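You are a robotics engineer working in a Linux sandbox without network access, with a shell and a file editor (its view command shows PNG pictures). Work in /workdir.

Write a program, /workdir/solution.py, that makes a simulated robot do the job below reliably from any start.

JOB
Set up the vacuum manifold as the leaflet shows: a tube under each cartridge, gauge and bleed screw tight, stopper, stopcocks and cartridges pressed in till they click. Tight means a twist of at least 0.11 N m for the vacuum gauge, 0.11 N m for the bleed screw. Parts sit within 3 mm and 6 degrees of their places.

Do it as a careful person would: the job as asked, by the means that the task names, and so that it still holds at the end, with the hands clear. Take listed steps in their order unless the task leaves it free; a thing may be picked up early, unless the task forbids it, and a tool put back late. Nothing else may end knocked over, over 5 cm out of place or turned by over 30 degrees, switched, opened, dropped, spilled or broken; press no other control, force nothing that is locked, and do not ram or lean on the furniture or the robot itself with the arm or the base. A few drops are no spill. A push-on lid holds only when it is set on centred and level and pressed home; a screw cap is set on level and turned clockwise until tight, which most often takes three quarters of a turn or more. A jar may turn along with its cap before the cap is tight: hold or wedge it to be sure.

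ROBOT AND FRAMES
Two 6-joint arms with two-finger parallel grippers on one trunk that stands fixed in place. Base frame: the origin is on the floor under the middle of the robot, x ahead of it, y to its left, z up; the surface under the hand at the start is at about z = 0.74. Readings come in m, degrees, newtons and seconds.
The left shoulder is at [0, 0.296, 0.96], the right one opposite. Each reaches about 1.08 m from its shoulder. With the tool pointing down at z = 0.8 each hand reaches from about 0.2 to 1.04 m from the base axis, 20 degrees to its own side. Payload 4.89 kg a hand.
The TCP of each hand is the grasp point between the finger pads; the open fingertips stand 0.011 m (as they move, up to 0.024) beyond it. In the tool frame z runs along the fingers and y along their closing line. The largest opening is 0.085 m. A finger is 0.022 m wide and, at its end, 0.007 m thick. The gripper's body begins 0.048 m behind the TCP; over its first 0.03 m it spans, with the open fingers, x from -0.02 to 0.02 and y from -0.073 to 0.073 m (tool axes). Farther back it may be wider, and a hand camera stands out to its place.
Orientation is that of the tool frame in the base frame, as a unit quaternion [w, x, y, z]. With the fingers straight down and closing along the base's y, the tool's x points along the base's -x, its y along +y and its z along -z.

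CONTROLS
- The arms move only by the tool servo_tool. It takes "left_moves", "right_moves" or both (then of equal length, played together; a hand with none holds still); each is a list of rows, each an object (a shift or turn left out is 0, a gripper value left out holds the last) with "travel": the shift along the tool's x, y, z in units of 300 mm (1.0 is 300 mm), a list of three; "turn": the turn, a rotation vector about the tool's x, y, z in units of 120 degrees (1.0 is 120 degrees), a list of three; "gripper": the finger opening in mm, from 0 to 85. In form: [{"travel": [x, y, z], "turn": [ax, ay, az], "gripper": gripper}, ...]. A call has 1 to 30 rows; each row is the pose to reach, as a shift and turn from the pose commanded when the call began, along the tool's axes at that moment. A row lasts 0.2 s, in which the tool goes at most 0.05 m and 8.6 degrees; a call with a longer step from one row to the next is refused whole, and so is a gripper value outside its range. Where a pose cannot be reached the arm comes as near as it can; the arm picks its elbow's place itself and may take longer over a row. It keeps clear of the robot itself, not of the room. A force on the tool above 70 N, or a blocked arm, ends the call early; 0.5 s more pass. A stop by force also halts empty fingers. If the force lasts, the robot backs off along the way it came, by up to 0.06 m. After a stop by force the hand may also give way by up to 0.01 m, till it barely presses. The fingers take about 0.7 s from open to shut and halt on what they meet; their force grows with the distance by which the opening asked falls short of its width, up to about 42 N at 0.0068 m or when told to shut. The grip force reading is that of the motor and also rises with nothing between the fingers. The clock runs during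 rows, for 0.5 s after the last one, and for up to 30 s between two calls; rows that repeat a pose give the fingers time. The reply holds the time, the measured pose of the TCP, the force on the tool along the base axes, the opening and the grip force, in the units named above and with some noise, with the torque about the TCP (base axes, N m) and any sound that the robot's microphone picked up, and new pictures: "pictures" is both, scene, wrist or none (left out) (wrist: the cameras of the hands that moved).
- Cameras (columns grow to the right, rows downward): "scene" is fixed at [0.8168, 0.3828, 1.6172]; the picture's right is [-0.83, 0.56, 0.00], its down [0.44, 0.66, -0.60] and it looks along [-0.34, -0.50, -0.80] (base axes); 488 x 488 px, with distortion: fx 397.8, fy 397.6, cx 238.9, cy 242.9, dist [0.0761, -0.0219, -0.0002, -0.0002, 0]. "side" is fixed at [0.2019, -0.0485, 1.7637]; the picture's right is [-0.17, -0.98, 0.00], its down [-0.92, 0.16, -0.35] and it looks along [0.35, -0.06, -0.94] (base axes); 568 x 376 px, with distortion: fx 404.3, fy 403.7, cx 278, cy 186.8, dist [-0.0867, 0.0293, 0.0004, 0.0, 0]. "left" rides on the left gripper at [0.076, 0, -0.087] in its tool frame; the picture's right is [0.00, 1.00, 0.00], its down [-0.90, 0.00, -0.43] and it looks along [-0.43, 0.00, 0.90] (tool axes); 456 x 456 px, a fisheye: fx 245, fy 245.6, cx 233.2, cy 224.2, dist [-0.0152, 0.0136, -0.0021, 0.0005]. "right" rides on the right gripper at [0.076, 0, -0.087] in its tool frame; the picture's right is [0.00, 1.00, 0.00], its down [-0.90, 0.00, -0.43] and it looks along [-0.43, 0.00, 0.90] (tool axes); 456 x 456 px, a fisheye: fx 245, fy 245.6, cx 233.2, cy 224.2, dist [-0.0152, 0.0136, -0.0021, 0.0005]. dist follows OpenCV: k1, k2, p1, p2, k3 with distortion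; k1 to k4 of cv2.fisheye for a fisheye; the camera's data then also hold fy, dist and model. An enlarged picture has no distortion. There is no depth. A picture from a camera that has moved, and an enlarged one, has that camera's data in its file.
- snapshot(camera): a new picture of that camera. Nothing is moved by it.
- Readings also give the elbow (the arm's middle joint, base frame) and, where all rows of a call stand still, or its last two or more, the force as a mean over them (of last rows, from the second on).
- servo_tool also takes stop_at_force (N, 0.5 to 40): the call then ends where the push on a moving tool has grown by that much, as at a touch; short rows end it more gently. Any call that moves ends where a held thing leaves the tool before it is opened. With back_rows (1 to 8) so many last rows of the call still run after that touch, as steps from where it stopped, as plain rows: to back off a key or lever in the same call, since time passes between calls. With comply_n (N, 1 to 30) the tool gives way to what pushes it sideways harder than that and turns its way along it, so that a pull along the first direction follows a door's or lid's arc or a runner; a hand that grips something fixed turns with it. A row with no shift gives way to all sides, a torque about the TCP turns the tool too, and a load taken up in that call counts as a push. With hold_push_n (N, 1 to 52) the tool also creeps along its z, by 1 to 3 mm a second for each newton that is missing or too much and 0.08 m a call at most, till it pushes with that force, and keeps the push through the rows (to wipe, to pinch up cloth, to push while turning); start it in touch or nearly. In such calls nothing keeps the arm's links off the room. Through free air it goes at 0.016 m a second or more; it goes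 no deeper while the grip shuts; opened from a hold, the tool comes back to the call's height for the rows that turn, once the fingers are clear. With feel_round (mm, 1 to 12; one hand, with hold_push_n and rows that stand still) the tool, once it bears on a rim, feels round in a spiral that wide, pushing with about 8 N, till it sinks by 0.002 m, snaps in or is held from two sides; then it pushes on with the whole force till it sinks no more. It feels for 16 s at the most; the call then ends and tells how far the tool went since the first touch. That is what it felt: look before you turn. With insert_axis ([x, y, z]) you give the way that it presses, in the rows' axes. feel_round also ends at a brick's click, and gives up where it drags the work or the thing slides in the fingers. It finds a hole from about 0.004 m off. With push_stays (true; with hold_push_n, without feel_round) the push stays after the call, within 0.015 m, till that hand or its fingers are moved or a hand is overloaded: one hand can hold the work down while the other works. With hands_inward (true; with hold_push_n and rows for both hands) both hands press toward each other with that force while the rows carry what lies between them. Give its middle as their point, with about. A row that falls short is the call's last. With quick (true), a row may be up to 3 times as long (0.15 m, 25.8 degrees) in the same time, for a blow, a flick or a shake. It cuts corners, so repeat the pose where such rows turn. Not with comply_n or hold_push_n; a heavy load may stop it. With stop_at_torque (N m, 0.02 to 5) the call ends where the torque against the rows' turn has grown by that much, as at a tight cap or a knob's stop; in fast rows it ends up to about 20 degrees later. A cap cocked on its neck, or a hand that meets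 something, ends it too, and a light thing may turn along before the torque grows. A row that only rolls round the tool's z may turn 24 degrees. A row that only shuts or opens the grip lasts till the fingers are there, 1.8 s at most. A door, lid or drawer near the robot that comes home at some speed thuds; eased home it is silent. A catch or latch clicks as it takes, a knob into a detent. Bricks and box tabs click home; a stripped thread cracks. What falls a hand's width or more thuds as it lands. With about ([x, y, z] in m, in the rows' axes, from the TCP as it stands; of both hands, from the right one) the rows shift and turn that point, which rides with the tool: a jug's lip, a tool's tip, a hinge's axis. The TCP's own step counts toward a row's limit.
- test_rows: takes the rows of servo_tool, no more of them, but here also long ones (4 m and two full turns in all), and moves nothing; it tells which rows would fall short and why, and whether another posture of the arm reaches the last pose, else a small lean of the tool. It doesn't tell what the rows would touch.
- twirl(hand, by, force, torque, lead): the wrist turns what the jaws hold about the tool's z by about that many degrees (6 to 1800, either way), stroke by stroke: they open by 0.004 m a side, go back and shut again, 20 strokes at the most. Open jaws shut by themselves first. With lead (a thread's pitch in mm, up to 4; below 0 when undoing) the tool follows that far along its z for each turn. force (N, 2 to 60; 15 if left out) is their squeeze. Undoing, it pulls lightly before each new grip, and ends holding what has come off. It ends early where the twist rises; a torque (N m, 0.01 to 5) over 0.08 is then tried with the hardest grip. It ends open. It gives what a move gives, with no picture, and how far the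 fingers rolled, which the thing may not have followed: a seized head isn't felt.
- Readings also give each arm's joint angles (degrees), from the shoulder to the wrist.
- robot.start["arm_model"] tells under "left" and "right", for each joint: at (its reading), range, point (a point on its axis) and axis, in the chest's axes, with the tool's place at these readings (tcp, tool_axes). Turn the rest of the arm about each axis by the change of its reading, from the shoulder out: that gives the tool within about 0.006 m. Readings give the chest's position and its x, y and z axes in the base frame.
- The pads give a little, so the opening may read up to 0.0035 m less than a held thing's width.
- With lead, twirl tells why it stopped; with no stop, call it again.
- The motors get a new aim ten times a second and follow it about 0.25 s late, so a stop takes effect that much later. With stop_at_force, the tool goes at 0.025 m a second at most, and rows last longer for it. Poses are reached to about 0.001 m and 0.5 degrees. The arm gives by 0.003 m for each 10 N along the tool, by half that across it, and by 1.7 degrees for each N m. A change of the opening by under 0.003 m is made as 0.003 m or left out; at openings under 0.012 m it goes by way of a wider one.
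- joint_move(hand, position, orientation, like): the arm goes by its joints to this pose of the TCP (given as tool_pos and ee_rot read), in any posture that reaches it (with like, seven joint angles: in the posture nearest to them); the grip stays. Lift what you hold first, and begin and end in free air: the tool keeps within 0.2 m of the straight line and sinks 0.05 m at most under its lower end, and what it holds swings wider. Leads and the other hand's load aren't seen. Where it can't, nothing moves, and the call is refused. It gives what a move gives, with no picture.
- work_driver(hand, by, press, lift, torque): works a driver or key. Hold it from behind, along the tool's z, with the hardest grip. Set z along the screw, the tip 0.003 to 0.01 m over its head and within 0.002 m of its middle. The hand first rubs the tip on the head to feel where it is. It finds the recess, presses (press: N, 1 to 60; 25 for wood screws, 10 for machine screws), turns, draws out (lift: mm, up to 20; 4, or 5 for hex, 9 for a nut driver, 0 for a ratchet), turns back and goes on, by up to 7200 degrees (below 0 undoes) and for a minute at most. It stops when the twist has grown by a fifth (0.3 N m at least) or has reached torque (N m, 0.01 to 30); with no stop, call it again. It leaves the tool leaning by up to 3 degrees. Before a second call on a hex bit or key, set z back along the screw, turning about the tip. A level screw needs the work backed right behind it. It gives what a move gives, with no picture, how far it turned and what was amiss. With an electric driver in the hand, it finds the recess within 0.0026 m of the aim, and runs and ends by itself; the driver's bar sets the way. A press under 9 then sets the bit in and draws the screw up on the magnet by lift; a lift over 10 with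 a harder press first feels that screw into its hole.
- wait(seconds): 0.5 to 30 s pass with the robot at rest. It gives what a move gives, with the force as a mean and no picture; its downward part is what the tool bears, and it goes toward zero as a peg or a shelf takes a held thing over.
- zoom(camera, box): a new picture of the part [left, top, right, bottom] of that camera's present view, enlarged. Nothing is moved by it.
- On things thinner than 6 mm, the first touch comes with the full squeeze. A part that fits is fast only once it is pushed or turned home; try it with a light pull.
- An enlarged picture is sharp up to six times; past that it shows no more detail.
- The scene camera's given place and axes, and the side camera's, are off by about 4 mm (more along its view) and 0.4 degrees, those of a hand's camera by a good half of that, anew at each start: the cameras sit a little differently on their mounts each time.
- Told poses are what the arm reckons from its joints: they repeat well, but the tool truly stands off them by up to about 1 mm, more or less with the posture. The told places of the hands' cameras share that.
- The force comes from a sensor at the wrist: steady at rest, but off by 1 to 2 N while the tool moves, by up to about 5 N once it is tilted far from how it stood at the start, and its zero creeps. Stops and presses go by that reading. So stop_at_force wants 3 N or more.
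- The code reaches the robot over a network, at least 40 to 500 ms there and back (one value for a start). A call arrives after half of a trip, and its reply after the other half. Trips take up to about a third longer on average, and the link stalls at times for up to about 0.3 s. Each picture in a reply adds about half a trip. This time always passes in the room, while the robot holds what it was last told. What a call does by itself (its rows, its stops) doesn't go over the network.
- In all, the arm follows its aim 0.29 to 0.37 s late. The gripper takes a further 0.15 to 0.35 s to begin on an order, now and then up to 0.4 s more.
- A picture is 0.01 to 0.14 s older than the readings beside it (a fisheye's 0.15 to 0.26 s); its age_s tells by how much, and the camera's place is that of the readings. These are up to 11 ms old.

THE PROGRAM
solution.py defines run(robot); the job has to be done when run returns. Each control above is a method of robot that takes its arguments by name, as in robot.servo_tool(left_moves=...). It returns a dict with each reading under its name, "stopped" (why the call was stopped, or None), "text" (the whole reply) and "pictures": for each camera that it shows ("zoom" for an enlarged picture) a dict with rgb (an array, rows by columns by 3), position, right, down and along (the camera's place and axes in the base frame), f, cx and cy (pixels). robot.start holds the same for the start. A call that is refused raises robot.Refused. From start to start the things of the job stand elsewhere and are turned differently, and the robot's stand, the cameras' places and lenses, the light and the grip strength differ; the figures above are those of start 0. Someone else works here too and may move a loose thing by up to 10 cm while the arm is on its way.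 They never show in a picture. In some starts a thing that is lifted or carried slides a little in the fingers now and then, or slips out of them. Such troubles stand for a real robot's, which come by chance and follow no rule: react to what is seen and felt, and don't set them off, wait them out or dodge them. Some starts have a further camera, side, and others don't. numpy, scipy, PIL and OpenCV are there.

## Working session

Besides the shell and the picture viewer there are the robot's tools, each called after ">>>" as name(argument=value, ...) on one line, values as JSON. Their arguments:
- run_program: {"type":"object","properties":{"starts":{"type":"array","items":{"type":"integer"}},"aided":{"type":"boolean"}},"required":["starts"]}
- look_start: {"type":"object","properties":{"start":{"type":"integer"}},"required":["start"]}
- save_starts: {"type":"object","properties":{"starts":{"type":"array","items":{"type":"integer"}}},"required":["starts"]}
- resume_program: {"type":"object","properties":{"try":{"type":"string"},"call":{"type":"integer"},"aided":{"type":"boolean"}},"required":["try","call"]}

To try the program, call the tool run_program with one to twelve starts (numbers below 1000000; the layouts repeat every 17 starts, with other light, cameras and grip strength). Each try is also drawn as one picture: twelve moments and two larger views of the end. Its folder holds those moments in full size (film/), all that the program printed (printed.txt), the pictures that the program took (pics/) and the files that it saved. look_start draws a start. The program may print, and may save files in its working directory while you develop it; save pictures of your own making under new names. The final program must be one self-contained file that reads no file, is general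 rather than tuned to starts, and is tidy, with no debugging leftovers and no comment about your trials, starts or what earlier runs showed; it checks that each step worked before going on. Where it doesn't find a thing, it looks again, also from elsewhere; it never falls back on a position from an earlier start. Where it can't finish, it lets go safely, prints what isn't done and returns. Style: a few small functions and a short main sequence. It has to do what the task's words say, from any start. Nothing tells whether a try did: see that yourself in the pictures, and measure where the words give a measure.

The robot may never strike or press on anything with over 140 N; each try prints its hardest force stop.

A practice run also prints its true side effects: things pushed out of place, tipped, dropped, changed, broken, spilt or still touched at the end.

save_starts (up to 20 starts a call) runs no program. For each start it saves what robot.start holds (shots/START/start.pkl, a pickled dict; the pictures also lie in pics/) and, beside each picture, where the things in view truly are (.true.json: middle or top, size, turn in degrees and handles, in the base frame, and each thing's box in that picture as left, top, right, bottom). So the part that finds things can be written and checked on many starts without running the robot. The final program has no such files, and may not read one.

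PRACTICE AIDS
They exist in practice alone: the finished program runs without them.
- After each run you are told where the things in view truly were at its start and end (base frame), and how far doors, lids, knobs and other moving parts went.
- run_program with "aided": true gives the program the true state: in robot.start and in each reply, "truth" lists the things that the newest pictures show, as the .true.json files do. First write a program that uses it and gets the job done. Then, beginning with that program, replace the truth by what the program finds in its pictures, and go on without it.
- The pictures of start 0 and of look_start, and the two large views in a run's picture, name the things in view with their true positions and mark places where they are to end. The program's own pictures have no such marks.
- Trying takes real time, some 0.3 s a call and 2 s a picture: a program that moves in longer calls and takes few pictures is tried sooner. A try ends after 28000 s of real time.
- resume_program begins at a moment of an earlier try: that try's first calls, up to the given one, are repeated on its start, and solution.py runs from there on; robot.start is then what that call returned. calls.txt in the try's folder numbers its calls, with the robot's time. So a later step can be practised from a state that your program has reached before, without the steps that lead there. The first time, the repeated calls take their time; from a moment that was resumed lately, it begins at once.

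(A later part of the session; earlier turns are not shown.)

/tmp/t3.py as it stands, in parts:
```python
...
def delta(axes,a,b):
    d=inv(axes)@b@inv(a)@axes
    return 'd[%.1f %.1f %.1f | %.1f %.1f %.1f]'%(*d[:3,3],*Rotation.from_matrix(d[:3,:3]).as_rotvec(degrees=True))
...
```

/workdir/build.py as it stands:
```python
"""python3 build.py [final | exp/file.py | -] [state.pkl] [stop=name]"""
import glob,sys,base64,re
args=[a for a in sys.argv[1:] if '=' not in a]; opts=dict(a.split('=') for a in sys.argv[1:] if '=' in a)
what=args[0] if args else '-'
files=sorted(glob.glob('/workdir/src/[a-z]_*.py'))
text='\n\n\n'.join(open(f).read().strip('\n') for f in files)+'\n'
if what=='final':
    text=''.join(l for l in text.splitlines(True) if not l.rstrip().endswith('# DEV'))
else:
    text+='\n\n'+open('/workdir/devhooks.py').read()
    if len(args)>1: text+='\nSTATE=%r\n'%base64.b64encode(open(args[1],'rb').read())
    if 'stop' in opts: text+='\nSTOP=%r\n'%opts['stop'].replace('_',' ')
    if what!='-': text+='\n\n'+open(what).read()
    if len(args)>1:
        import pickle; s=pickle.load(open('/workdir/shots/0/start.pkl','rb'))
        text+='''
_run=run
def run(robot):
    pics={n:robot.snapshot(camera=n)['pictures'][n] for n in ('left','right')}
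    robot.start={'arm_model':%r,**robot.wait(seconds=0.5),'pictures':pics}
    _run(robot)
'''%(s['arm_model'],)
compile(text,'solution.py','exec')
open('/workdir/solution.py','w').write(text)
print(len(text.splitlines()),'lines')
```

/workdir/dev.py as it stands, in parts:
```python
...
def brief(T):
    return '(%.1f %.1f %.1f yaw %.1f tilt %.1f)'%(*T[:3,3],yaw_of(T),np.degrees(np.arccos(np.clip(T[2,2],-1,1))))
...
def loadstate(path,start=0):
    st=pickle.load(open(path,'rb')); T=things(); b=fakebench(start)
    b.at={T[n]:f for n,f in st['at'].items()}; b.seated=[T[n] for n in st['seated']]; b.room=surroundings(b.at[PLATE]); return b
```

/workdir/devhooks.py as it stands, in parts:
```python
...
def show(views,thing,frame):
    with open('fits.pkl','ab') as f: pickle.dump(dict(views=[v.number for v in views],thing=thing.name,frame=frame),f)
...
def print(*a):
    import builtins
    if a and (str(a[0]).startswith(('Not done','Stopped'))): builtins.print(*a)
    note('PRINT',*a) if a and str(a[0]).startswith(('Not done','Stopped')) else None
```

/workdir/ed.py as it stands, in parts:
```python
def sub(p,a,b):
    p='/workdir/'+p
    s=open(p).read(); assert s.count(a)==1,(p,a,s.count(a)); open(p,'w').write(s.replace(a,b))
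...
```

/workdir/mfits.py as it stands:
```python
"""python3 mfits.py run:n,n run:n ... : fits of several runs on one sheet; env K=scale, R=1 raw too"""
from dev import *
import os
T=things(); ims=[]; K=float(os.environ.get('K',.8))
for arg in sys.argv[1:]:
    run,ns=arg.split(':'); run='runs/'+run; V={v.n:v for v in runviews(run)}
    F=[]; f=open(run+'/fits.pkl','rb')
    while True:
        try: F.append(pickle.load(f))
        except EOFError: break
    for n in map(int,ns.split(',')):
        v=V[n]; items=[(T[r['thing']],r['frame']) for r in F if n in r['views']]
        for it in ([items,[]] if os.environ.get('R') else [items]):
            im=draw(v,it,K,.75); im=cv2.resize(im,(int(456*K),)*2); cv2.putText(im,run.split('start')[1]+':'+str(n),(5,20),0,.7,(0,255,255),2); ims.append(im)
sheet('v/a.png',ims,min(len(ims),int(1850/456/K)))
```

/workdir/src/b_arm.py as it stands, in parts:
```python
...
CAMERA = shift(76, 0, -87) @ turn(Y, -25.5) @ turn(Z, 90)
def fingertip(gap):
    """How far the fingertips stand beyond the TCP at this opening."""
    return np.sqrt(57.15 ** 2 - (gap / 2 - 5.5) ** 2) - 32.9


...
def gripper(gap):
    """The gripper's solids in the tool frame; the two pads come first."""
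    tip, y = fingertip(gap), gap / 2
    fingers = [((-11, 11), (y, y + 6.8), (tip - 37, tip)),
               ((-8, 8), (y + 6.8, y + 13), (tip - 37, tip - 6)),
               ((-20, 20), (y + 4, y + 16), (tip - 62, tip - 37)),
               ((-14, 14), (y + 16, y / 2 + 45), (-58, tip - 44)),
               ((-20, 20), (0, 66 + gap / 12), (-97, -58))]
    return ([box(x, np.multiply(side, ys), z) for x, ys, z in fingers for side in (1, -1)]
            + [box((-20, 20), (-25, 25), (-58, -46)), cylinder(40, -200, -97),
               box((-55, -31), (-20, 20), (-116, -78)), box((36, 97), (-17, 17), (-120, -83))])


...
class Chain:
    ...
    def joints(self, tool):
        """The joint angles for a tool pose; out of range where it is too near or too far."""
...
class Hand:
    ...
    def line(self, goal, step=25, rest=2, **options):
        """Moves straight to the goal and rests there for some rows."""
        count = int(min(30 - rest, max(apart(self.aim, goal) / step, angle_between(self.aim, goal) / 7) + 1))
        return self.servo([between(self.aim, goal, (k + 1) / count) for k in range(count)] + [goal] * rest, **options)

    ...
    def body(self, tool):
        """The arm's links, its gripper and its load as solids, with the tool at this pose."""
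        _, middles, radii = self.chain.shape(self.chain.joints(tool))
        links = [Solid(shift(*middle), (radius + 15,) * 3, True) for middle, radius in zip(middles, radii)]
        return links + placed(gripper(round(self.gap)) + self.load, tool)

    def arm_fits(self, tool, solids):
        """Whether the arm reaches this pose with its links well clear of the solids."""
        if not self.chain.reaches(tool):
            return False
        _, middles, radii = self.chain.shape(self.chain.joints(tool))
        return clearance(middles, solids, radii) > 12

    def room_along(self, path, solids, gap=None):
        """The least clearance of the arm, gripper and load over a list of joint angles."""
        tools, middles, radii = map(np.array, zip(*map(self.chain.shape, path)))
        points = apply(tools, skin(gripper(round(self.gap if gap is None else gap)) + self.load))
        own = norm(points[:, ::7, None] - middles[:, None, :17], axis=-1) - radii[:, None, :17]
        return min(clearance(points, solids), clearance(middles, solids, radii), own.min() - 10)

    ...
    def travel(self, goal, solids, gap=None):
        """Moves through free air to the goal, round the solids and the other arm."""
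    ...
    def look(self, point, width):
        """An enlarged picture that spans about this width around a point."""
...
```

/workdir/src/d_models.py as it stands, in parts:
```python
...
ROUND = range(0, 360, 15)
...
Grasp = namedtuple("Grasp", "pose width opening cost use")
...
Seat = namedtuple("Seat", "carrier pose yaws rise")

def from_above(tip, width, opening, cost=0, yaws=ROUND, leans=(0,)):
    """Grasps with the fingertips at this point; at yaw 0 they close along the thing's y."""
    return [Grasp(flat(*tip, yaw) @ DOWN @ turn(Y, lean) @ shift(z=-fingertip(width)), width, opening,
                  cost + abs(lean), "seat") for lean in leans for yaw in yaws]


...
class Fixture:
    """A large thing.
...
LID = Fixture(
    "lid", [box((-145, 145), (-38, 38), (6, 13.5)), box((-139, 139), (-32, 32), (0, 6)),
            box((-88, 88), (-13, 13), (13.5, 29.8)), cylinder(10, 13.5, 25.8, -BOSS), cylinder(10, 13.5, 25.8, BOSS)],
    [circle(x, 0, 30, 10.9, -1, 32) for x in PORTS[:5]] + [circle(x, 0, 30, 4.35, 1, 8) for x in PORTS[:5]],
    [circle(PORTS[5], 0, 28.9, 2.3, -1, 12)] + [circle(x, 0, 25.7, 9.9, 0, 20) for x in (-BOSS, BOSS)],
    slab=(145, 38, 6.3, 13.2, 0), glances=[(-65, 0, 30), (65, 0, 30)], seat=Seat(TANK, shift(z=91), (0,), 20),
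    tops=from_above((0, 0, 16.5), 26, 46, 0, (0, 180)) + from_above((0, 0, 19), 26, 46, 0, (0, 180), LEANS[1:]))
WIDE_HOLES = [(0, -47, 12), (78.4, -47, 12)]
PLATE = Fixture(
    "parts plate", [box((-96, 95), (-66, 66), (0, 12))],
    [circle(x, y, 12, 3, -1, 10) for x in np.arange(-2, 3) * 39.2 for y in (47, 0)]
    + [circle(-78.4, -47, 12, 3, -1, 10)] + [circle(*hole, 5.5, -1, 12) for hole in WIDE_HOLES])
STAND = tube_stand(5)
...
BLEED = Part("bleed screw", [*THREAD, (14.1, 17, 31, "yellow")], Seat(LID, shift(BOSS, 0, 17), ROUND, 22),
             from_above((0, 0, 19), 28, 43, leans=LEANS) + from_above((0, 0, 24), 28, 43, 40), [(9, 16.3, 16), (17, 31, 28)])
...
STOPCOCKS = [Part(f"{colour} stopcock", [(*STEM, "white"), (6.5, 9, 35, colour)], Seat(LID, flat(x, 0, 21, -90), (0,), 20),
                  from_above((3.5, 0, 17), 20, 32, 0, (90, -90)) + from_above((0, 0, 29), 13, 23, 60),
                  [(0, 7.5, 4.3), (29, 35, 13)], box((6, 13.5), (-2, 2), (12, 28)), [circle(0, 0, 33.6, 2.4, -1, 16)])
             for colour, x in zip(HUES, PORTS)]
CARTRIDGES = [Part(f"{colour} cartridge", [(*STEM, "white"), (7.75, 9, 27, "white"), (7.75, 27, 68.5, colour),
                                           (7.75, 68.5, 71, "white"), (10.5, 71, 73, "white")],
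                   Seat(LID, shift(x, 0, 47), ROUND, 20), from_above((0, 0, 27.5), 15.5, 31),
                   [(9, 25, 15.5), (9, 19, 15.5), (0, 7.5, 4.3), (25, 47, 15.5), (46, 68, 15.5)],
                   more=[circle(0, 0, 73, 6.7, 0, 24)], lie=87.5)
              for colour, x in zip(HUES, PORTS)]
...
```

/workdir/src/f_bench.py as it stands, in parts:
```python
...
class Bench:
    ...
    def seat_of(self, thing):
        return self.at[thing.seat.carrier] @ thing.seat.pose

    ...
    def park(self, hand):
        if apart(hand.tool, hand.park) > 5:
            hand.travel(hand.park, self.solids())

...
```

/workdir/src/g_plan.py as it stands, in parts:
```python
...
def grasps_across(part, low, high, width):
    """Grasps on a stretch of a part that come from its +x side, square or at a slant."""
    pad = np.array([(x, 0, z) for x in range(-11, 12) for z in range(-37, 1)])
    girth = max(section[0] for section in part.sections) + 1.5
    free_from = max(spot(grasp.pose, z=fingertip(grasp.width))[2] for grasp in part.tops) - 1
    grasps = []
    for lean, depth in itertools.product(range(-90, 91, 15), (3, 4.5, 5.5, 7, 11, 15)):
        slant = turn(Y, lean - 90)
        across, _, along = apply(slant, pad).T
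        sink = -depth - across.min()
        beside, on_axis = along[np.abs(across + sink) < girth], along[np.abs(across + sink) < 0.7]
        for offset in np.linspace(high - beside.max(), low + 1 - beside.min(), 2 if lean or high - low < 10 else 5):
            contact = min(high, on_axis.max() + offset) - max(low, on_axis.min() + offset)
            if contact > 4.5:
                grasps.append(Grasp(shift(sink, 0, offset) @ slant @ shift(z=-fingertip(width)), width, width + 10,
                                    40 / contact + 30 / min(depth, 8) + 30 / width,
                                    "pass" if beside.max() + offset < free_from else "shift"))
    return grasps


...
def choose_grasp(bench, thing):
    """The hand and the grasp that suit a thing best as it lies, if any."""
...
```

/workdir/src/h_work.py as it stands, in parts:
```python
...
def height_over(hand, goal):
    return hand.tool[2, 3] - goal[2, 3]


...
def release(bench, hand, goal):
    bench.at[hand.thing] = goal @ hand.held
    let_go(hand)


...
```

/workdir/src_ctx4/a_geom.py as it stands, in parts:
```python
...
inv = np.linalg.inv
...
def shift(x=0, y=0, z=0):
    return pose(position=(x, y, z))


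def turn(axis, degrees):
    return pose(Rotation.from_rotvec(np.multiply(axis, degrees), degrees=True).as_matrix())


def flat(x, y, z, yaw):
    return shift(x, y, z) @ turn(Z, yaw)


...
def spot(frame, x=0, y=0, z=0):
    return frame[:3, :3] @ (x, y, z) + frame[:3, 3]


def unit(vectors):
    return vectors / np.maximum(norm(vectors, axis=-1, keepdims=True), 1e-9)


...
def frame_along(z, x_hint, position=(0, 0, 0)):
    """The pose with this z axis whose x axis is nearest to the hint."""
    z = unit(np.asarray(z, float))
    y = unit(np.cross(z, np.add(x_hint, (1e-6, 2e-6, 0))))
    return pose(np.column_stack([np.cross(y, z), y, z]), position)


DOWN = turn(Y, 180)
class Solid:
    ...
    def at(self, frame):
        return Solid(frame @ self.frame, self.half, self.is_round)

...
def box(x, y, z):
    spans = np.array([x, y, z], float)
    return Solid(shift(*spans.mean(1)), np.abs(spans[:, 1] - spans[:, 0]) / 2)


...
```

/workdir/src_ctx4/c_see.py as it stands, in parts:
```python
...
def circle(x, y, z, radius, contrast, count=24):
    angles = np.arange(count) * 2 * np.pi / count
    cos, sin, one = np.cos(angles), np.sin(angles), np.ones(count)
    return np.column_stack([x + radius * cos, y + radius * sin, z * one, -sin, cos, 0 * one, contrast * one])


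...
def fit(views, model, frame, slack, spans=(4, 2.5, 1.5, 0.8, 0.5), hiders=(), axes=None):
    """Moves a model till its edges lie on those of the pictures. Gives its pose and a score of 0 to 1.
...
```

```bash
cd /workdir; grep -H -E "heard: .*(pop|crack|clank|knock|scrape)" runs/023_start*/log.txt | sed -E 's/runs.023_start//; s/insert_axis=\[[^]]*\]//' | cut -c1-260; grep -h -o "heard: [a-z, ]*" runs/023_start*/log.txt | sort | uniq -c; grep -E "^(962|963) " runs/023_start7/log.txt | cut -c1-500; python3 - <<'E'
import glob
print(sorted(glob.glob('/workdir/runs/023_start7/*')))
E
K=1 python3 mfits.py 023_start7:957,959,965,967
```

```text
0/log.txt:727 1652.0s l servo moves=8 hold_push_n=10  feel_round=4 -> (612.4 -31.3 931.3 yaw -91.9 tilt 179.8) gap 17.1 F[1.8 0.2 8.1] T[-0.03 -0.07  0.  ]  the left tool went since the first touch: [-0.0031, -0.0016, -0.0031] | heard: pop
0/log.txt:807 1820.0s l servo moves=8 hold_push_n=10  feel_round=4 -> (612.8 -52.4 932.9 yaw -91.5 tilt 179.0) gap 17.1 F[-0.5 -8.7  9.8] T[-0.39  0.08  0.  ]  the left tool went since the first touch: [-0.0018, 0.0037, -0.0028] | heard: pop
3/log.txt:642 1617.0s l servo moves=8 hold_push_n=10  feel_round=4 -> (706.0 7.4 933.6 yaw -88.0 tilt 178.8) gap 17.2 F[-0.4  0.5  1.1] T[-0.14 -0.06 -0.01] stopped in row 8 (left hand): it sank and bears again, or is held from two sides; the commanded pose is
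5/log.txt:646 1760.7s l servo moves=8 hold_push_n=10  feel_round=4 -> (616.4 41.4 933.0 yaw -91.3 tilt 178.9) gap 17.1 F[-7.4 -1.2  8.3] T[-0.22  0.43  0.05]  the left tool went since the first touch: [0.0035, 0.0019, -0.0037] | heard: pop
5/log.txt:681 1855.2s l servo moves=8 hold_push_n=10  feel_round=4 -> (613.9 15.4 933.9 yaw -91.1 tilt 179.1) gap 17.5 F[1.1 0.5 6.2] T[-0.27  0.16  0.03]  the left tool went since the first touch: [0.0007, 0.0036, -0.0031] | heard: pop
5/log.txt:718 1949.2s l servo moves=8 hold_push_n=10  feel_round=4 -> (610.6 -19.7 935.0 yaw -90.8 tilt 178.4) gap 17.9 F[1.  1.8 0.7] T[-0.27  0.15  0.01] stopped in row 8 (left hand): it sank and bears again, or is held from two sides; the commanded pose is 
5/log.txt:755 2052.5s l servo moves=8 hold_push_n=10  feel_round=4 -> (612.8 -43.6 933.4 yaw -90.8 tilt 179.8) gap 17.1 F[2.1 0.7 6.6] T[-0.28  0.03  0.05]  the left tool went since the first touch: [0.0023, 0.0019, -0.0036] | heard: pop
5/log.txt:790 2136.1s r servo moves=8 hold_push_n=10  feel_round=4 -> (608.8 -77.6 934.9 yaw -91.0 tilt 179.2) gap 17.9 F[0.4 0.5 1.7] T[-0.07  0.04 -0.01] stopped in row 8 (right hand): it sank and bears again, or is held from two sides; the commanded pose is
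6/log.txt:920 1875.7s l servo moves=8 hold_push_n=10  feel_round=4 -> (670.0 -53.3 931.3 yaw -90.1 tilt 179.1) gap 16.7 F[-5.1  3.7  8.6] T[0.18 0.3  0.02]  the left tool went since the first touch: [0.0038, 0.0015, -0.0047] | heard: pop
6/log.txt:1020 2084.4s l servo moves=8 hold_push_n=10  feel_round=4 -> (668.3 -86.3 931.7 yaw -90.0 tilt 179.3) gap 16.7 F[0.  6.1 6.6] T[0.17 0.05 0.02]  the left tool went since the first touch: [0.0023, -0.0041, -0.0047] | heard: pop
7/log.txt:731 1837.6s l servo moves=8 hold_push_n=10  feel_round=4 -> (710.4 42.1 931.8 yaw -88.1 tilt 179.1) gap 16.8 F[4.  6.  5.6] T[ 0.32 -0.09 -0.03]  the left tool went since the first touch: [0.0007, -0.0066, -0.0044] | heard: pop
7/log.txt:863 2156.9s l servo moves=8 hold_push_n=10  feel_round=4 -> (712.6 -11.3 933.1 yaw -88.1 tilt 179.3) gap 17.2 F[2.9 3.8 7.6] T[ 0.19  0.   -0.01]  the left tool went since the first touch: [0.001, -0.0043, -0.0033] | heard: pop
7/log.txt:962 2363.6s l servo moves=8 hold_push_n=10  feel_round=4 -> (708.5 -34.2 934.4 yaw -88.2 tilt 178.0) gap 17.6 F[ 1.2  0.  -0.1] T[ 0.06  0.2  -0.02] stopped in row 8 (left hand): it sank and bears again, or is held from two sides; the commanded pose 
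8/log.txt:819 1940.4s l servo moves=8 hold_push_n=10  feel_round=4 -> (712.6 -21.2 930.4 yaw -90.3 tilt 179.4) gap 15.1 F[ 6.6 -8.1  7.8] T[-0.19 -0.39 -0.03]  the left tool went since the first touch: [-0.0027, 0.0046, -0.0047] | heard: pop
8/log.txt:876 2068.3s l servo moves=10 -> (564.0 -105.0 812.4 yaw -96.3 tilt 177.5) gap 35.2 F[-0.3 -0.3  0.5] T[ 0.04 -0.03 -0.04]  heard: pop
     11 heard: pop
      4 heard: pop 
     53 heard: snap
      3 heard: snap 
     12 heard: snap, snap
      3 heard: thud
      4 heard: thud 
962 2363.6s l servo moves=8 hold_push_n=10 insert_axis=[-0.004188697109459425, -0.0042905681407338315, 0.9999820227591869] feel_round=4 -> (708.5 -34.2 934.4 yaw -88.2 tilt 178.0) gap 17.6 F[ 1.2  0.  -0.1] T[ 0.06  0.2  -0.02] stopped in row 8 (left hand): it sank and bears again, or is held from two sides; the commanded pose is now the measured one the left tool went since the first touch: [-0.0053, 0.0008, -0.0027] | heard: pop | stopped in row 8 (left hand): it sank and bears again, or is he
963 2365.3s l servo moves=4 -> (708.8 -34.4 949.3 yaw -88.2 tilt 178.0) gap 17.6 F[ 0.8  0.3 -1.5] T[-0.04  0.14 -0.03]  
['/workdir/runs/023_start7/calls.txt', '/workdir/runs/023_start7/film', '/workdir/runs/023_start7/film.png', '/workdir/runs/023_start7/fits.pkl', '/workdir/runs/023_start7/log.txt', '/workdir/runs/023_start7/pics', '/workdir/runs/023_start7/printed.txt', '/workdir/runs/023_start7/solution.py', '/workdir/runs/023_start7/state_bleed_screw.pkl', '/workdir/runs/023_start7/state_blue_cartridge.pkl', '/workdir/runs/023_start7/state_blue_stopcock.pkl', '/workdir/runs/023_start7/state_gauge.pkl', '/workdir/runs/023_start7/state_green_cartridge.pkl', '/workdir/runs/023_start7/state_green_stopcock.pkl', '/workdir/runs/023_start7/state_lid.pkl', '/workdir/runs/023_start7/state_purple_stopcock.pkl',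 '/workdir/runs/023_start7/state_rack.pkl', '/workdir/runs/023_start7/state_red_cartridge.pkl', '/workdir/runs/023_start7/state_red_stopcock.pkl', '/workdir/runs/023_start7/state_stopper.pkl', '/workdir/runs/023_start7/state_tube_1.pkl', '/workdir/runs/023_start7/state_tube_2.pkl', '/workdir/runs/023_start7/state_tube_3.pkl', '/workdir/runs/023_start7/state_tube_4.pkl', '/workdir/runs/023_start7/state_tube_5.pkl', '/workdir/runs/023_start7/state_yellow_cartridge.pkl', '/workdir/runs/023_start7/state_yellow_stopcock.pkl', '/workdir/runs/023_start7/views.pkl']
```

View /workdir/v/a.png

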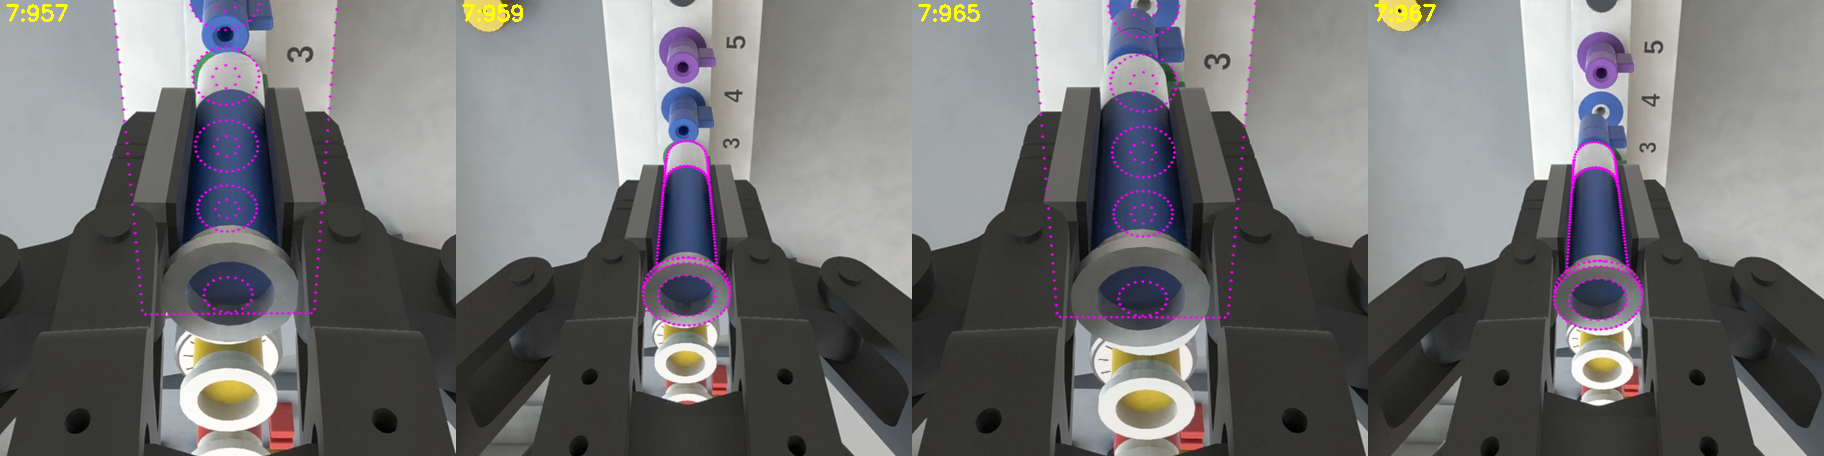

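```bash
cd /workdir; cp -r src src_ctx5; cat ed.py
python3 - <<'E'
from ed import *
sub('src/b_arm.py','((-20, 20), (y + 4, y + 16), (tip - 62, tip - 37))','((-20, 20), (y + 1, y + 16), (tip - 62, tip - 37))')
sub('src/d_models.py','''WIDE_HOLES = [(0, -47, 12), (78.4, -47, 12)]
PLATE = Fixture(
    "parts plate", [box((-96, 95), (-66, 66), (0, 12))],
    [circle(x, y, 12, 3, -1, 10) for x in np.arange(-2, 3) * 39.2 for y in (47, 0)]
    + [circle(-78.4, -47, 12, 3, -1, 10)] + [circle(*hole, 5.5, -1, 12) for hole in WIDE_HOLES])''','''WIDE_HOLES = [(0, -48, 12), (80, -48, 12)]
PLATE = Fixture(
    "parts plate", [box((-98.5, 98.5), (-72.5, 66.5), (0, 12))],
    [circle(x, y, 12, 3, -1, 10) for x in range(-80, 81, 40) for y in (48, 0)]
    + [circle(-80, -48, 12, 3, -1, 10)] + [circle(*hole, 5.5, -1, 12) for hole in WIDE_HOLES])''')
sub('src/d_models.py','''def from_above(tip, width, opening, cost=0, yaws=ROUND, leans=(0,)):
    """Grasps with the fingertips at this point; at yaw 0 they close along the thing's y."""
    return [Grasp(flat(*tip, yaw) @ DOWN @ turn(Y, lean) @ shift(z=-fingertip(width)), width, opening,
                  cost + abs(lean), "seat") for lean in leans for yaw in yaws]''','''def from_above(tip, width, opening, cost=0, yaws=ROUND, leans=(0,), aside=0):
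    """Grasps with the fingertips at this point; at yaw 0 they close along the thing's y."""
    return [Grasp(flat(*tip, yaw) @ DOWN @ turn(Y, lean) @ shift(aside, 0, -fingertip(width)), width, opening,
                  cost + abs(lean), "seat") for lean in leans for yaw in yaws]''')
sub('src/d_models.py','''Seat(LID, shift(x, 0, 47), ROUND, 20), from_above((0, 0, 27.5), 15.5, 31),
                   [(9, 25, 15.5), (9, 19, 15.5),''','''Seat(LID, shift(x, 0, 47), ROUND, 20),
                   from_above((0, 0, 37), 15.5, 29, leans=(-45,), aside=-6) + from_above((0, 0, 44), 15.5, 27, 20, leans=(-45,), aside=1),
                   [(9, 28, 15.5), (9, 19, 15.5),''')
sub('src/g_plan.py','''        beside, on_axis = along[np.abs(across + sink) < girth], along[np.abs(across + sink) < 0.7]
''','''        beside, on_axis = along[np.abs(across + sink) < girth], along[np.abs(across + sink + 2.2) < 0.7]
''')
E
cat > t_plan.py <<'E'
from dev import *
import sys,time
def note(*a): print(*[('%.2f'%x if isinstance(x,float) else x) for x in a])
import dev; dev.note=note
for S in (0,3,7):
  b=loadstate(f'runs/023_start{S}/state_red_cartridge.pkl',S)
  for c in CARTRIDGES:
    t=time.time(); h,g=choose_grasp(b,c); print('   ',S,brief(b.at[c]),'%.1fs'%(time.time()-t))
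E
python3 t_plan.py
```

```text
def sub(p,a,b):
    p='/workdir/'+p
    s=open(p).read(); assert s.count(a)==1,(p,a,s.count(a)); open(p,'w').write(s.replace(a,b))
def between(p,a,b,new):
    "replace from the start of a up to (not including) b"
    p='/workdir/'+p
    s=open(p).read(); assert s.count(a)==1,(p,a,s.count(a)); i=s.index(a); j=s.index(b,i+1) if b else len(s)
    open(p,'w').write(s[:i]+new+s[j:])
plan red cartridge right seat w 15.50 room 36.77 (455.2 -365.8 769.4 yaw -105.2 tilt 149.7)
    0 (441.2 -417.1 742.1 yaw 74.9 tilt 75.3) 0.4s
plan yellow cartridge right pass w 15.50 room 15.86 (812.1 -123.5 767.4 yaw -107.4 tilt 167.6)
    0 (806.8 -140.5 747.4 yaw 73.3 tilt 87.4) 0.5s
plan green cartridge right pass w 15.50 room 5.33 (515.4 -231.1 765.8 yaw -172.0 tilt 176.7)
    0 (499.7 -233.3 746.2 yaw 8.0 tilt 86.7) 0.3s
plan blue cartridge right pass w 15.50 room 3.17 (714.8 -206.4 767.9 yaw 138.4 tilt 177.7)
    0 (702.7 -195.7 747.5 yaw -41.6 tilt 87.7) 0.6s
plan purple cartridge right shift w 15.50 room 6.69 (580.2 -410.8 765.4 yaw 146.7 tilt 175.5)
    0 (533.8 -380.4 743.8 yaw -32.3 tilt 85.5) 2.8s
plan red cartridge right seat w 15.50 room 5.37 (572.5 -247.4 767.5 yaw -111.0 tilt 137.6)
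    3 (551.2 -303.0 746.9 yaw 69.1 tilt 87.4) 0.3s
plan yellow cartridge right pass w 15.50 room 13.85 (795.6 -198.7 768.1 yaw 147.7 tilt 167.4)
    3 (780.5 -189.1 748.1 yaw -33.0 tilt 87.6) 0.8s
    3 (846.0 -315.9 747.9 yaw -70.4 tilt 87.9) 7.7s
plan blue cartridge right seat w 15.50 room 11.43 (532.1 -42.1 768.2 yaw -131.0 tilt 137.6)
    3 (493.1 -87.1 747.7 yaw 49.1 tilt 87.4) 0.2s
plan purple cartridge right pass w 15.50 room 9.28 (603.1 -231.3 767.4 yaw -173.3 tilt 177.3)
    3 (587.1 -233.2 747.9 yaw 6.9 tilt 87.3) 0.3s
plan red cartridge right pass w 15.50 room 31.92 (606.8 -438.7 770.4 yaw 173.4 tilt 167.8)
    7 (590.3 -441.3 748.9 yaw -6.3 tilt 87.5) 0.4s
plan yellow cartridge right pass w 15.50 room 6.87 (768.9 -396.6 766.0 yaw -90.2 tilt 177.6)
    7 (769.0 -379.3 748.0 yaw -90.2 tilt 87.6) 0.3s
plan green cartridge right shift w 73 room 1.97 (697.9 -394.5 757.9 yaw -98.1 tilt 176.5)
    7 (663.5 -382.1 745.6 yaw -8.7 tilt 86.5) 4.0s
plan blue cartridge right seat w 15.50 room 58.94 (522.5 -234.7 768.6 yaw -59.0 tilt 137.4)
    7 (553.2 -285.8 748.3 yaw 121.0 tilt 87.6) 0.2s
plan purple cartridge right pass w 15.50 room 4.13 (606.0 -294.5 767.3 yaw 97.6 tilt 177.3)
    7 (603.5 -275.6 747.7 yaw -82.2 tilt 87.3) 0.3s
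```

```bash
cd /workdir; cat > exp/cart.py <<'E'
def side_look(bench,hand,goal):
    other=hand.other; seat=bench.seat_of(hand.thing); point=spot(seat,z=15)
    lid=bench.at[LID]
    solids=bench.solids()+hand.body(hand.tool)
    for dist,down,swing in itertools.product((190,230),(0.5,0.8),(0,-0.3,0.3)):
        along=unit(lid[:3,1]+swing*lid[:3,0]-down*Z)
        for spin in (0,180,90,-90):
            tool=frame_along(along,Z,point)@turn(Z,spin)@shift(z=-dist)@turn(Y,4)@shift(*-CAMERA[:3,3])
            if other.arm_fits(tool,solids) and other.room_along([other.chain.joints(tool)],solids,85)>15:
                note('side',dist,down,swing,spin); other.travel(tool,bench.solids(),85); return other
    note('no side')
def probe(bench,hand,goal):
    part=hand.thing; lid=bench.at[LID]; stop=STOPCOCKS[CARTRIDGES.index(part)]
    other=side_look(bench,hand,goal)
    seat=bench.seat_of(part)
    for h in [hand]+[other]*bool(other):
        v=h.look(spot(seat,z=15),90)
        a,sa=fit([v],stop,bench.seat_of(stop),(3,3,3,0,0,5)); c,sc=fit([v],part,hand.tool@hand.held,(3,3,3,0.5,0.5,0))
        show([v],stop,a); show([v],part,c)
        note('rel',h.name,float(sa),float(sc),'stop',spot(inv(lid),*spot(a,z=35)),'tip',spot(inv(lid),*c[:3,3]))
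    for dx,dy in ((0,0),(1,0),(-1,0),(0,1),(0,-1),(2,0),(-2,0),(0,2),(0,-2)):
        g=shift(*lid[:3,0]*dx+lid[:3,1]*dy)@goal
        hand.line(shift(z=12)@g)
        hand.line(shift(z=3)@g,step=0.6,stop_at_force=3)
        note('probe',dx,dy,float(height_over(hand,g)),delta(lid,g,hand.tool),lid[:3,:3].T@hand.force)
        hand.line(shift(z=12-height_over(hand,g))@hand.aim)
    hand.line(shift(z=12)@goal)
    for z in (10,9,8,7,6,5,4,3,2,1,0,-1,-2,-3,-4,-5,-6,-7):
        hand.line(shift(z=z)@goal,rest=3)
        note('depth',z,float(height_over(hand,goal)),delta(lid,goal,hand.tool),lid[:3,:3].T@hand.force,hand.heard.count('snap'),hand.heard.count('pop'))
        if hand.force[2]>22 or abs(hand.force[:2]).max()>6: break
    hand.look(spot(seat,z=15),90)
    release(bench,hand,goal)
    if other: other.look(spot(seat,z=15),110)
    bench.park(other) if other else None
STEPS=[(t,probe if t in CARTRIDGES else f) for t,f in STEPS if t not in (BLEED,STOPCOCKS[2],CARTRIDGES[2])]
E
python3 build.py exp/cart.py runs/023_start0/state_red_cartridge.pkl stop=blue_cartridge
```

```text
1676 lines
```

>>> resume_program(try="023_start0", call=567)

```text
start 0: the program ran to its end; ended at 1754 s after 150 calls; force stops 0; side effects: none; picture: runs/024_start0/film.png
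truly, at the start (base frame, m): manifold tank middle [0.616, -0.025, 0.788], turned -92.0 degrees; collection rack middle [0.723, -0.024, 0.778], turned -91.0 degrees; manifold lid middle [0.498, -0.024, 0.755], turned -87.0 degrees; collection tube middle [0.484, 0.203, 0.781], turned -93.0 degrees; collection tube middle [0.522, 0.201, 0.781], turned -93.0 degrees; collection tube middle [0.56, 0.198, 0.781], turned -93.0 degrees; collection tube middle [0.598, 0.196, 0.781], turned -93.0 degrees; collection tube middle [0.636, 0.194, 0.781], turned -93.0 degrees; red stopcock middle [0.752, -0.328, 0.745], turned -109.0 degrees; red cartridge middle [0.448, -0.382, 0.749], turned -104.0 degrees; yellow stopcock middle [0.408, -0.158, 0.745], turned 19.0 degrees; yellow cartridge middle [0.814, -0.105, 0.749], turned -107.0 degrees; green stopcock middle [0.742, -0.437, 0.745], turned 43.0 degrees; green cartridge middle [0.532, -0.228, 0.749], turned -171.0 degrees; blue stopcock middle [0.576, -0.449, 0.745], turned 83.0 degrees; blue cartridge middle [0.727, -0.219, 0.749], turned 52.0 degrees
truly, at the end (base frame, m): manifold tank middle [0.616, -0.025, 0.788], turned -92.0 degrees; collection rack middle [0.617, -0.015, 0.787], turned -91.0 degrees; manifold lid middle [0.616, -0.014, 0.846], turned -92.0 degrees; collection tube middle [0.616, -0.058, 0.791], turned -91.0 degrees; collection tube middle [0.616, -0.03, 0.791], turned -91.0 degrees; collection tube middle [0.617, -0.002, 0.791], turned -91.0 degrees; collection tube middle [0.617, 0.026, 0.791], turned -91.0 degrees; collection tube middle [0.618, 0.054, 0.791], turned -1.0 degrees; red stopcock middle [0.615, 0.056, 0.87], turned -87.0 degrees; red cartridge middle [0.618, 0.056, 0.915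], turned -108.0 degrees; yellow stopcock middle [0.614, 0.028, 0.87], turned -92.0 degrees; yellow cartridge middle [0.45, -0.017, 0.749], turned 118.0 degrees; green stopcock middle [0.768, -0.564, 0.746], turned -33.0 degrees; green cartridge middle [0.532, -0.228, 0.749], turned -171.0 degrees; blue stopcock middle [0.612, -0.028, 0.87], turned -91.0 degrees; blue cartridge middle [0.736, -0.208, 0.749], turned 47.0 degrees
Stopped: the yellow cartridge could not be put in
Not done: yellow cartridge, blue cartridge, purple cartridge
```

```bash
cd /workdir; N=1 ./lg 024_start0 "" 100 150
```

```text
## ===== red cartridge call 570 t 0.00
## plan red cartridge right seat w 15.50 room 36.77 (455.2 -365.8 769.4 -105.2 149.7)
## measure red cartridge 0.63 0.40 0.66 0.62 (440.2 -417.3 747.2 76.3 86.6) was (441.2 -417.1 742.1 74.9 75.3)
## plan red cartridge right seat w 15.50 room 27.41 (454.4 -359.8 768.7 -103.8 138.4)
## carrier lid 0.88 (616.8 -14.8 831.9 -92.0 0.0) d[0.7 0.7 1.7 | 0.0 0.0 -0.3]
## held red cartridge 0.50 d[0.0 0.0 0.5 | 0.3 0.1 -0.3] gap 15.70
## side 190 0.50 0 0
## rel right 0.57 0.73 stop [-69.68 -0.65 56.61] tip [-70.24 -0.34 60.22]
## rel left 0.61 0.70 stop [-70.68 -0.92 55.57] tip [-69.99 0.43 59.37]
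## probe 0 0 8.07 d[0.2 -0.5 8.1 | -0.0 -0.1 -0.1] [ 0.83 -0.77 2.2 ]
## probe 1 0 7.87 d[-0.0 -0.0 7.8 | -0.1 0.0 0.4] [ 0.83 -0.77 2.8 ]
## probe -1 0 8.97 d[0.3 0.6 9.0 | -0.0 -0.1 -0.1] [ 1.54 -1.05 1.3 ]
## probe 0 1 9.27 d[-0.0 -1.0 9.2 | -0.1 0.0 -0.1] [ 1.82 -0.54 1.2 ]
## probe 0 -1 9.17 d[-0.3 1.0 8.8 | 0.1 0.4 -0.2] [ 1.32 -0.65 1.5 ]
## probe 2 0 8.47 d[-0.4 -0.1 8.7 | 0.4 -0.2 -0.2] [ 0.1 -0.1 2.4]
## probe -2 0 9.07 d[1.0 -0.2 9.0 | -0.1 0.0 0.4] [ 1.01 -0.27 1.7 ]
## probe 0 2 9.57 d[-0.5 0.6 9.5 | -0.1 0.0 -0.1] [ 1.32 -0.65 2.3 ]
## probe 0 -2 9.17 d[0.3 -0.9 9.1 | -0.1 0.0 -0.1] [1.5 0.15 1.8 ]
## depth 10 10.07 d[-0.2 -0.3 10.2 | -0.1 -0.1 -0.1] [ 1.53 -0.75 1.2 ] 0 0
## depth 9 9.07 d[-0.6 -0.2 9.0 | -0.1 0.0 -0.1] [ 1.32 -0.45 0.8 ] 0 0
## depth 8 8.17 d[-0.3 -0.1 8.2 | -0.0 -0.1 -0.1] [ 1.43 -0.85 3.2 ] 0 0
## depth 7 7.77 d[-0.1 -0.1 7.7 | -0.0 0.1 -0.1] [ 1.13 -0.76 4.3 ] 0 0
## depth 6 6.87 d[-0.0 1.2 6.9 | 0.4 -0.0 0.4] [ 0.53 -0.88 5.4 ] 0 0
## depth 5 6.57 d[-0.2 1.2 6.6 | 0.5 0.0 0.4] [ 1.01 -0.17 6.5 ] 0 0
## depth 4 6.17 d[-0.2 -0.0 6.0 | 0.1 0.2 -0.2] [ 0.91 -0.27 8.4 ] 0 0
## depth 3 5.37 d[-0.3 -0.0 5.1 | -0.1 0.2 -0.1] [ 1.01 -0.27 8.4 ] 0 0
## depth 2 4.47 d[-0.5 0.2 4.1 | 0.1 0.4 -0.1] [ 0.62 -0.68 11.2 ] 0 0
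## depth 1 4.27 d[-0.4 0.2 3.9 | 0.1 0.4 -0.1] [ 1.03 -0.96 11.8 ] 0 0
## depth 0 0.37 d[-0.0 -0.1 0.2 | -0.0 0.2 -0.0] [ 1.35 -1.35 8. ] 1 0
## depth -1 0.27 d[-0.2 0.0 0.0 | 0.0 0.3 -0.0] [ 1.96 -1.63 10.1 ] 1 0
## depth -2 0.27 d[-0.0 0.4 0.2 | 0.3 0.1 0.1] [ 0.99 -2.57 12.1 ] 1 0
## depth -3 0.17 d[-0.1 0.6 0.1 | 0.4 0.2 0.2] [ 1.78 -2.24 13.9 ] 1 0
## depth -4 0.17 d[-0.1 0.7 0.1 | 0.2 0.1 0.3] [ 2.7 -2.71 18.4 ] 1 0
## depth -5 -0.03 d[-0.3 1.1 -0.3 | 0.5 0.3 0.3] [ 1.8 -2.94 22.6 ] 1 0
## ===== yellow cartridge call 640 t 1425.00
## plan yellow cartridge right pass w 15.50 room 17.56 (814.6 -115.7 767.8 -107.4 167.6)
## measure yellow cartridge 0.61 0.62 0.61 0.61 (804.6 -140.8 748.8 73.5 87.4) was (806.8 -140.5 747.4 73.3 87.4)
## plan yellow cartridge right pass w 15.50 room 18.45 (812.3 -115.9 769.2 -107.2 167.6)
## held yellow cartridge 0.54 d[0.0 0.0 0.5 | 0.1 -0.0 -0.2] gap 15.70
## held yellow cartridge 0.50 d[0.0 -0.2 0.2 | 0.0 -0.0 0.1] gap 15.70
## offered yellow cartridge 0.51 d[1.7 -2.7 -3.3 | -1.7 -0.1 0.1]
## carrier lid 0.82 (616.0 -13.3 830.2 -91.7 0.0) d[-1.5 -0.8 -1.8 | -0.0 -0.0 0.3]
## held yellow cartridge 0.47 d[-0.0 0.5 -1.0 | -0.1 0.0 -0.0] gap 15.70
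## side 190 0.50 0 0
## TROUBLE the right arm has no free way
## carrier lid 0.87 (615.9 -13.2 829.8 -91.6 0.0) d[-0.1 -0.1 -0.3 | -0.0 0.0 0.1]
## held yellow cartridge 0.47 d[-0.0 0.0 -0.0 | -0.0 -0.1 0.0] gap 15.70
## slid 0 0.59 d[-0.0 -0.0 -1.9 | 0.2 1.4 -0.1]
## side 190 0.50 0 0
## TROUBLE the right arm has no free way
## carrier lid 0.86 (616.0 -13.8 830.3 -91.6 0.0) d[0.6 0.1 0.4 | -0.0 0.0 0.0]
## held yellow cartridge 0.58 d[-0.0 0.0 -0.2 | 0.0 0.0 -0.0] gap 15.70
## side 190 0.50 0 0
## TROUBLE the right arm has no free way
## carrier lid 0.86 (616.1 -13.6 830.0 -91.6 0.0) d[-0.2 0.1 -0.2 | -0.0 0.0 -0.0]
## held yellow cartridge 0.58 d[0.0 0.0 0.0 | -0.0 0.0 0.0] gap 15.70
## side 190 0.50 0 0
## TROUBLE the right arm has no free way
## plan yellow cartridge left seat w 15.50 room 53.72 (492.7 7.5 798.4 -151.6 135.0)
## measure yellow cartridge 0.17 0.17 0.14 0.14 (506.5 14.9 741.5 103.4 0.0) was (504.0 13.6 740.0 103.4 0.0)
## TROUBLE the yellow cartridge is not where it was
## plan yellow cartridge left seat w 15.50 room 70.00 (452.8 -6.7 768.7 24.2 137.7)
## measure yellow cartridge 0.61 0.61 0.61 0.60 (509.4 17.6 745.9 -155.5 87.3) was (507.1 17.7 748.1 -155.5 87.3)
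## plan yellow cartridge left seat w 15.50 room 70.00 (455.1 -6.8 766.5 24.2 137.7)
## carrier lid 0.87 (616.0 -13.5 829.9 -91.6 0.0) d[-0.1 -0.1 -0.1 | -0.0 0.0 -0.0]
## held yellow cartridge 0.38 d[0.0 -0.2 0.0 | 0.3 0.1 -0.3] gap 15.70
## side 190 0.50 0 0
## TROUBLE the right arm has no free way
## carrier lid 0.87 (616.1 -13.5 829.7 -91.6 0.0) d[0.1 0.1 -0.2 | -0.0 0.0 0.0]
## held yellow cartridge 0.44 d[0.0 0.1 0.1 | 0.1 0.1 -0.1] gap 15.10
## side 190 0.50 0 0
## TROUBLE the right arm has no free way
## PRINT Stopped: the yellow cartridge could not be put in
## PRINT Not done: yellow cartridge, blue cartridge, purple cartridge
```

```bash
cd /workdir; cat > exp/cart.py <<'E'
def probe(bench,hand,goal):
    part=hand.thing; lid=bench.at[LID]; stop=STOPCOCKS[CARTRIDGES.index(part)]
    seat=bench.seat_of(part); hand.heard=''
    v=hand.look(spot(seat,z=25),100)
    a,sa=fit([v],stop,bench.seat_of(stop),(3,3,0.1,0,0,5)); c,sc=fit([v],part,hand.tool@hand.held,(3,3,0.5,0.5,0.5,0))
    show([v],stop,a); show([v],part,c)
    note('rel',hand.name,float(sa),float(sc),'stop',spot(inv(lid),*spot(a,z=35)),'tip',spot(inv(lid),*c[:3,3]))
    for dx,dy in ((0,0),(1.5,0),(-1.5,0),(0,1.5),(0,-1.5),(2.5,0),(-2.5,0),(0,2.5),(0,-2.5),(3.5,0),(-3.5,0)):
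        g=shift(*lid[:3,0]*dx+lid[:3,1]*dy)@goal
        hand.line(shift(z=12)@g); f0=hand.force
        hand.line(shift(z=3.5)@g,step=1.2,rest=3)
        note('probe',dx,dy,float(height_over(hand,g)),(lid[:3,:3].T@(hand.tool-g)[:3,3])[:2],lid[:3,:3].T@(hand.force-f0),hand.heard.count('snap'),hand.heard.count('pop'))
        if 'snap' in hand.heard: break
        hand.line(shift(z=12)@g,step=2)
    if 'snap' not in hand.heard:
        hand.line(shift(z=12)@goal)
        hand.line(shift(z=-6)@goal,step=1.5,stop_at_force=16)
        note('push',float(height_over(hand,goal)),lid[:3,:3].T@(hand.force-f0),hand.heard.count('snap'),hand.heard.count('pop'))
    release(bench,hand,goal)
STEPS=[(t,probe if t in CARTRIDGES else f) for t,f in STEPS if t not in (BLEED,STOPCOCKS[2],CARTRIDGES[2])]
E
python3 build.py exp/cart.py runs/023_start0/state_red_cartridge.pkl
```

```text
1658 lines
```

>>> resume_program(try="023_start0", call=567)

```text
start 0: the program ran to its end; ended at 1764 s after 237 calls; force stops 0; side effects: none; picture: runs/025_start0/film.png
truly, at the start (base frame, m): manifold tank middle [0.616, -0.025, 0.788], turned -92.0 degrees; collection rack middle [0.723, -0.024, 0.778], turned -91.0 degrees; manifold lid middle [0.498, -0.024, 0.755], turned -87.0 degrees; collection tube middle [0.484, 0.203, 0.781], turned -93.0 degrees; collection tube middle [0.522, 0.201, 0.781], turned -93.0 degrees; collection tube middle [0.56, 0.198, 0.781], turned -93.0 degrees; collection tube middle [0.598, 0.196, 0.781], turned -93.0 degrees; collection tube middle [0.636, 0.194, 0.781], turned -93.0 degrees; red stopcock middle [0.752, -0.328, 0.745], turned -109.0 degrees; red cartridge middle [0.448, -0.382, 0.749], turned -104.0 degrees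; yellow stopcock middle [0.408, -0.158, 0.745], turned 19.0 degrees; yellow cartridge middle [0.814, -0.105, 0.749], turned -107.0 degrees; green stopcock middle [0.742, -0.437, 0.745], turned 43.0 degrees; green cartridge middle [0.532, -0.228, 0.749], turned -171.0 degrees; blue stopcock middle [0.576, -0.449, 0.745], turned 83.0 degrees; blue cartridge middle [0.727, -0.219, 0.749], turned 52.0 degrees
truly, at the end (base frame, m): manifold tank middle [0.616, -0.025, 0.788], turned -92.0 degrees; collection rack middle [0.617, -0.015, 0.787], turned -91.0 degrees; manifold lid middle [0.616, -0.014, 0.846], turned -92.0 degrees; red stopcock middle [0.614, 0.056, 0.87], turned -87.0 degrees; red cartridge middle [0.369, 0.046, 0.749], turned -14.0 degrees; yellow stopcock middle [0.614, 0.028, 0.87], turned -91.0 degrees; yellow cartridge middle [0.43, 0.163, 0.749], turned 104.0 degrees; green stopcock middle [0.768, -0.564, 0.746], turned -33.0 degrees; green cartridge middle [0.532, -0.228, 0.749], turned -171.0 degrees; blue stopcock middle [0.612, -0.028, 0.87], turned -101.0 degrees; blue cartridge middle [0.4, 0.199, 0.749], turned -20.0 degrees; purple stopcock middle [0.611, -0.056, 0.87], turned -91.0 degrees; purple cartridge middle [0.615, -0.056, 0.915], turned 174.0 degrees; port stopper middle [0.614, -0.084, 0.865], turned -179.0 degrees; vacuum gauge middle [0.619, 0.105, 0.866], turned -3.0 degrees; bleed screw middle [0.423, -0.266, 0.755], turned -132.0 degrees
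Not done: nothing
```

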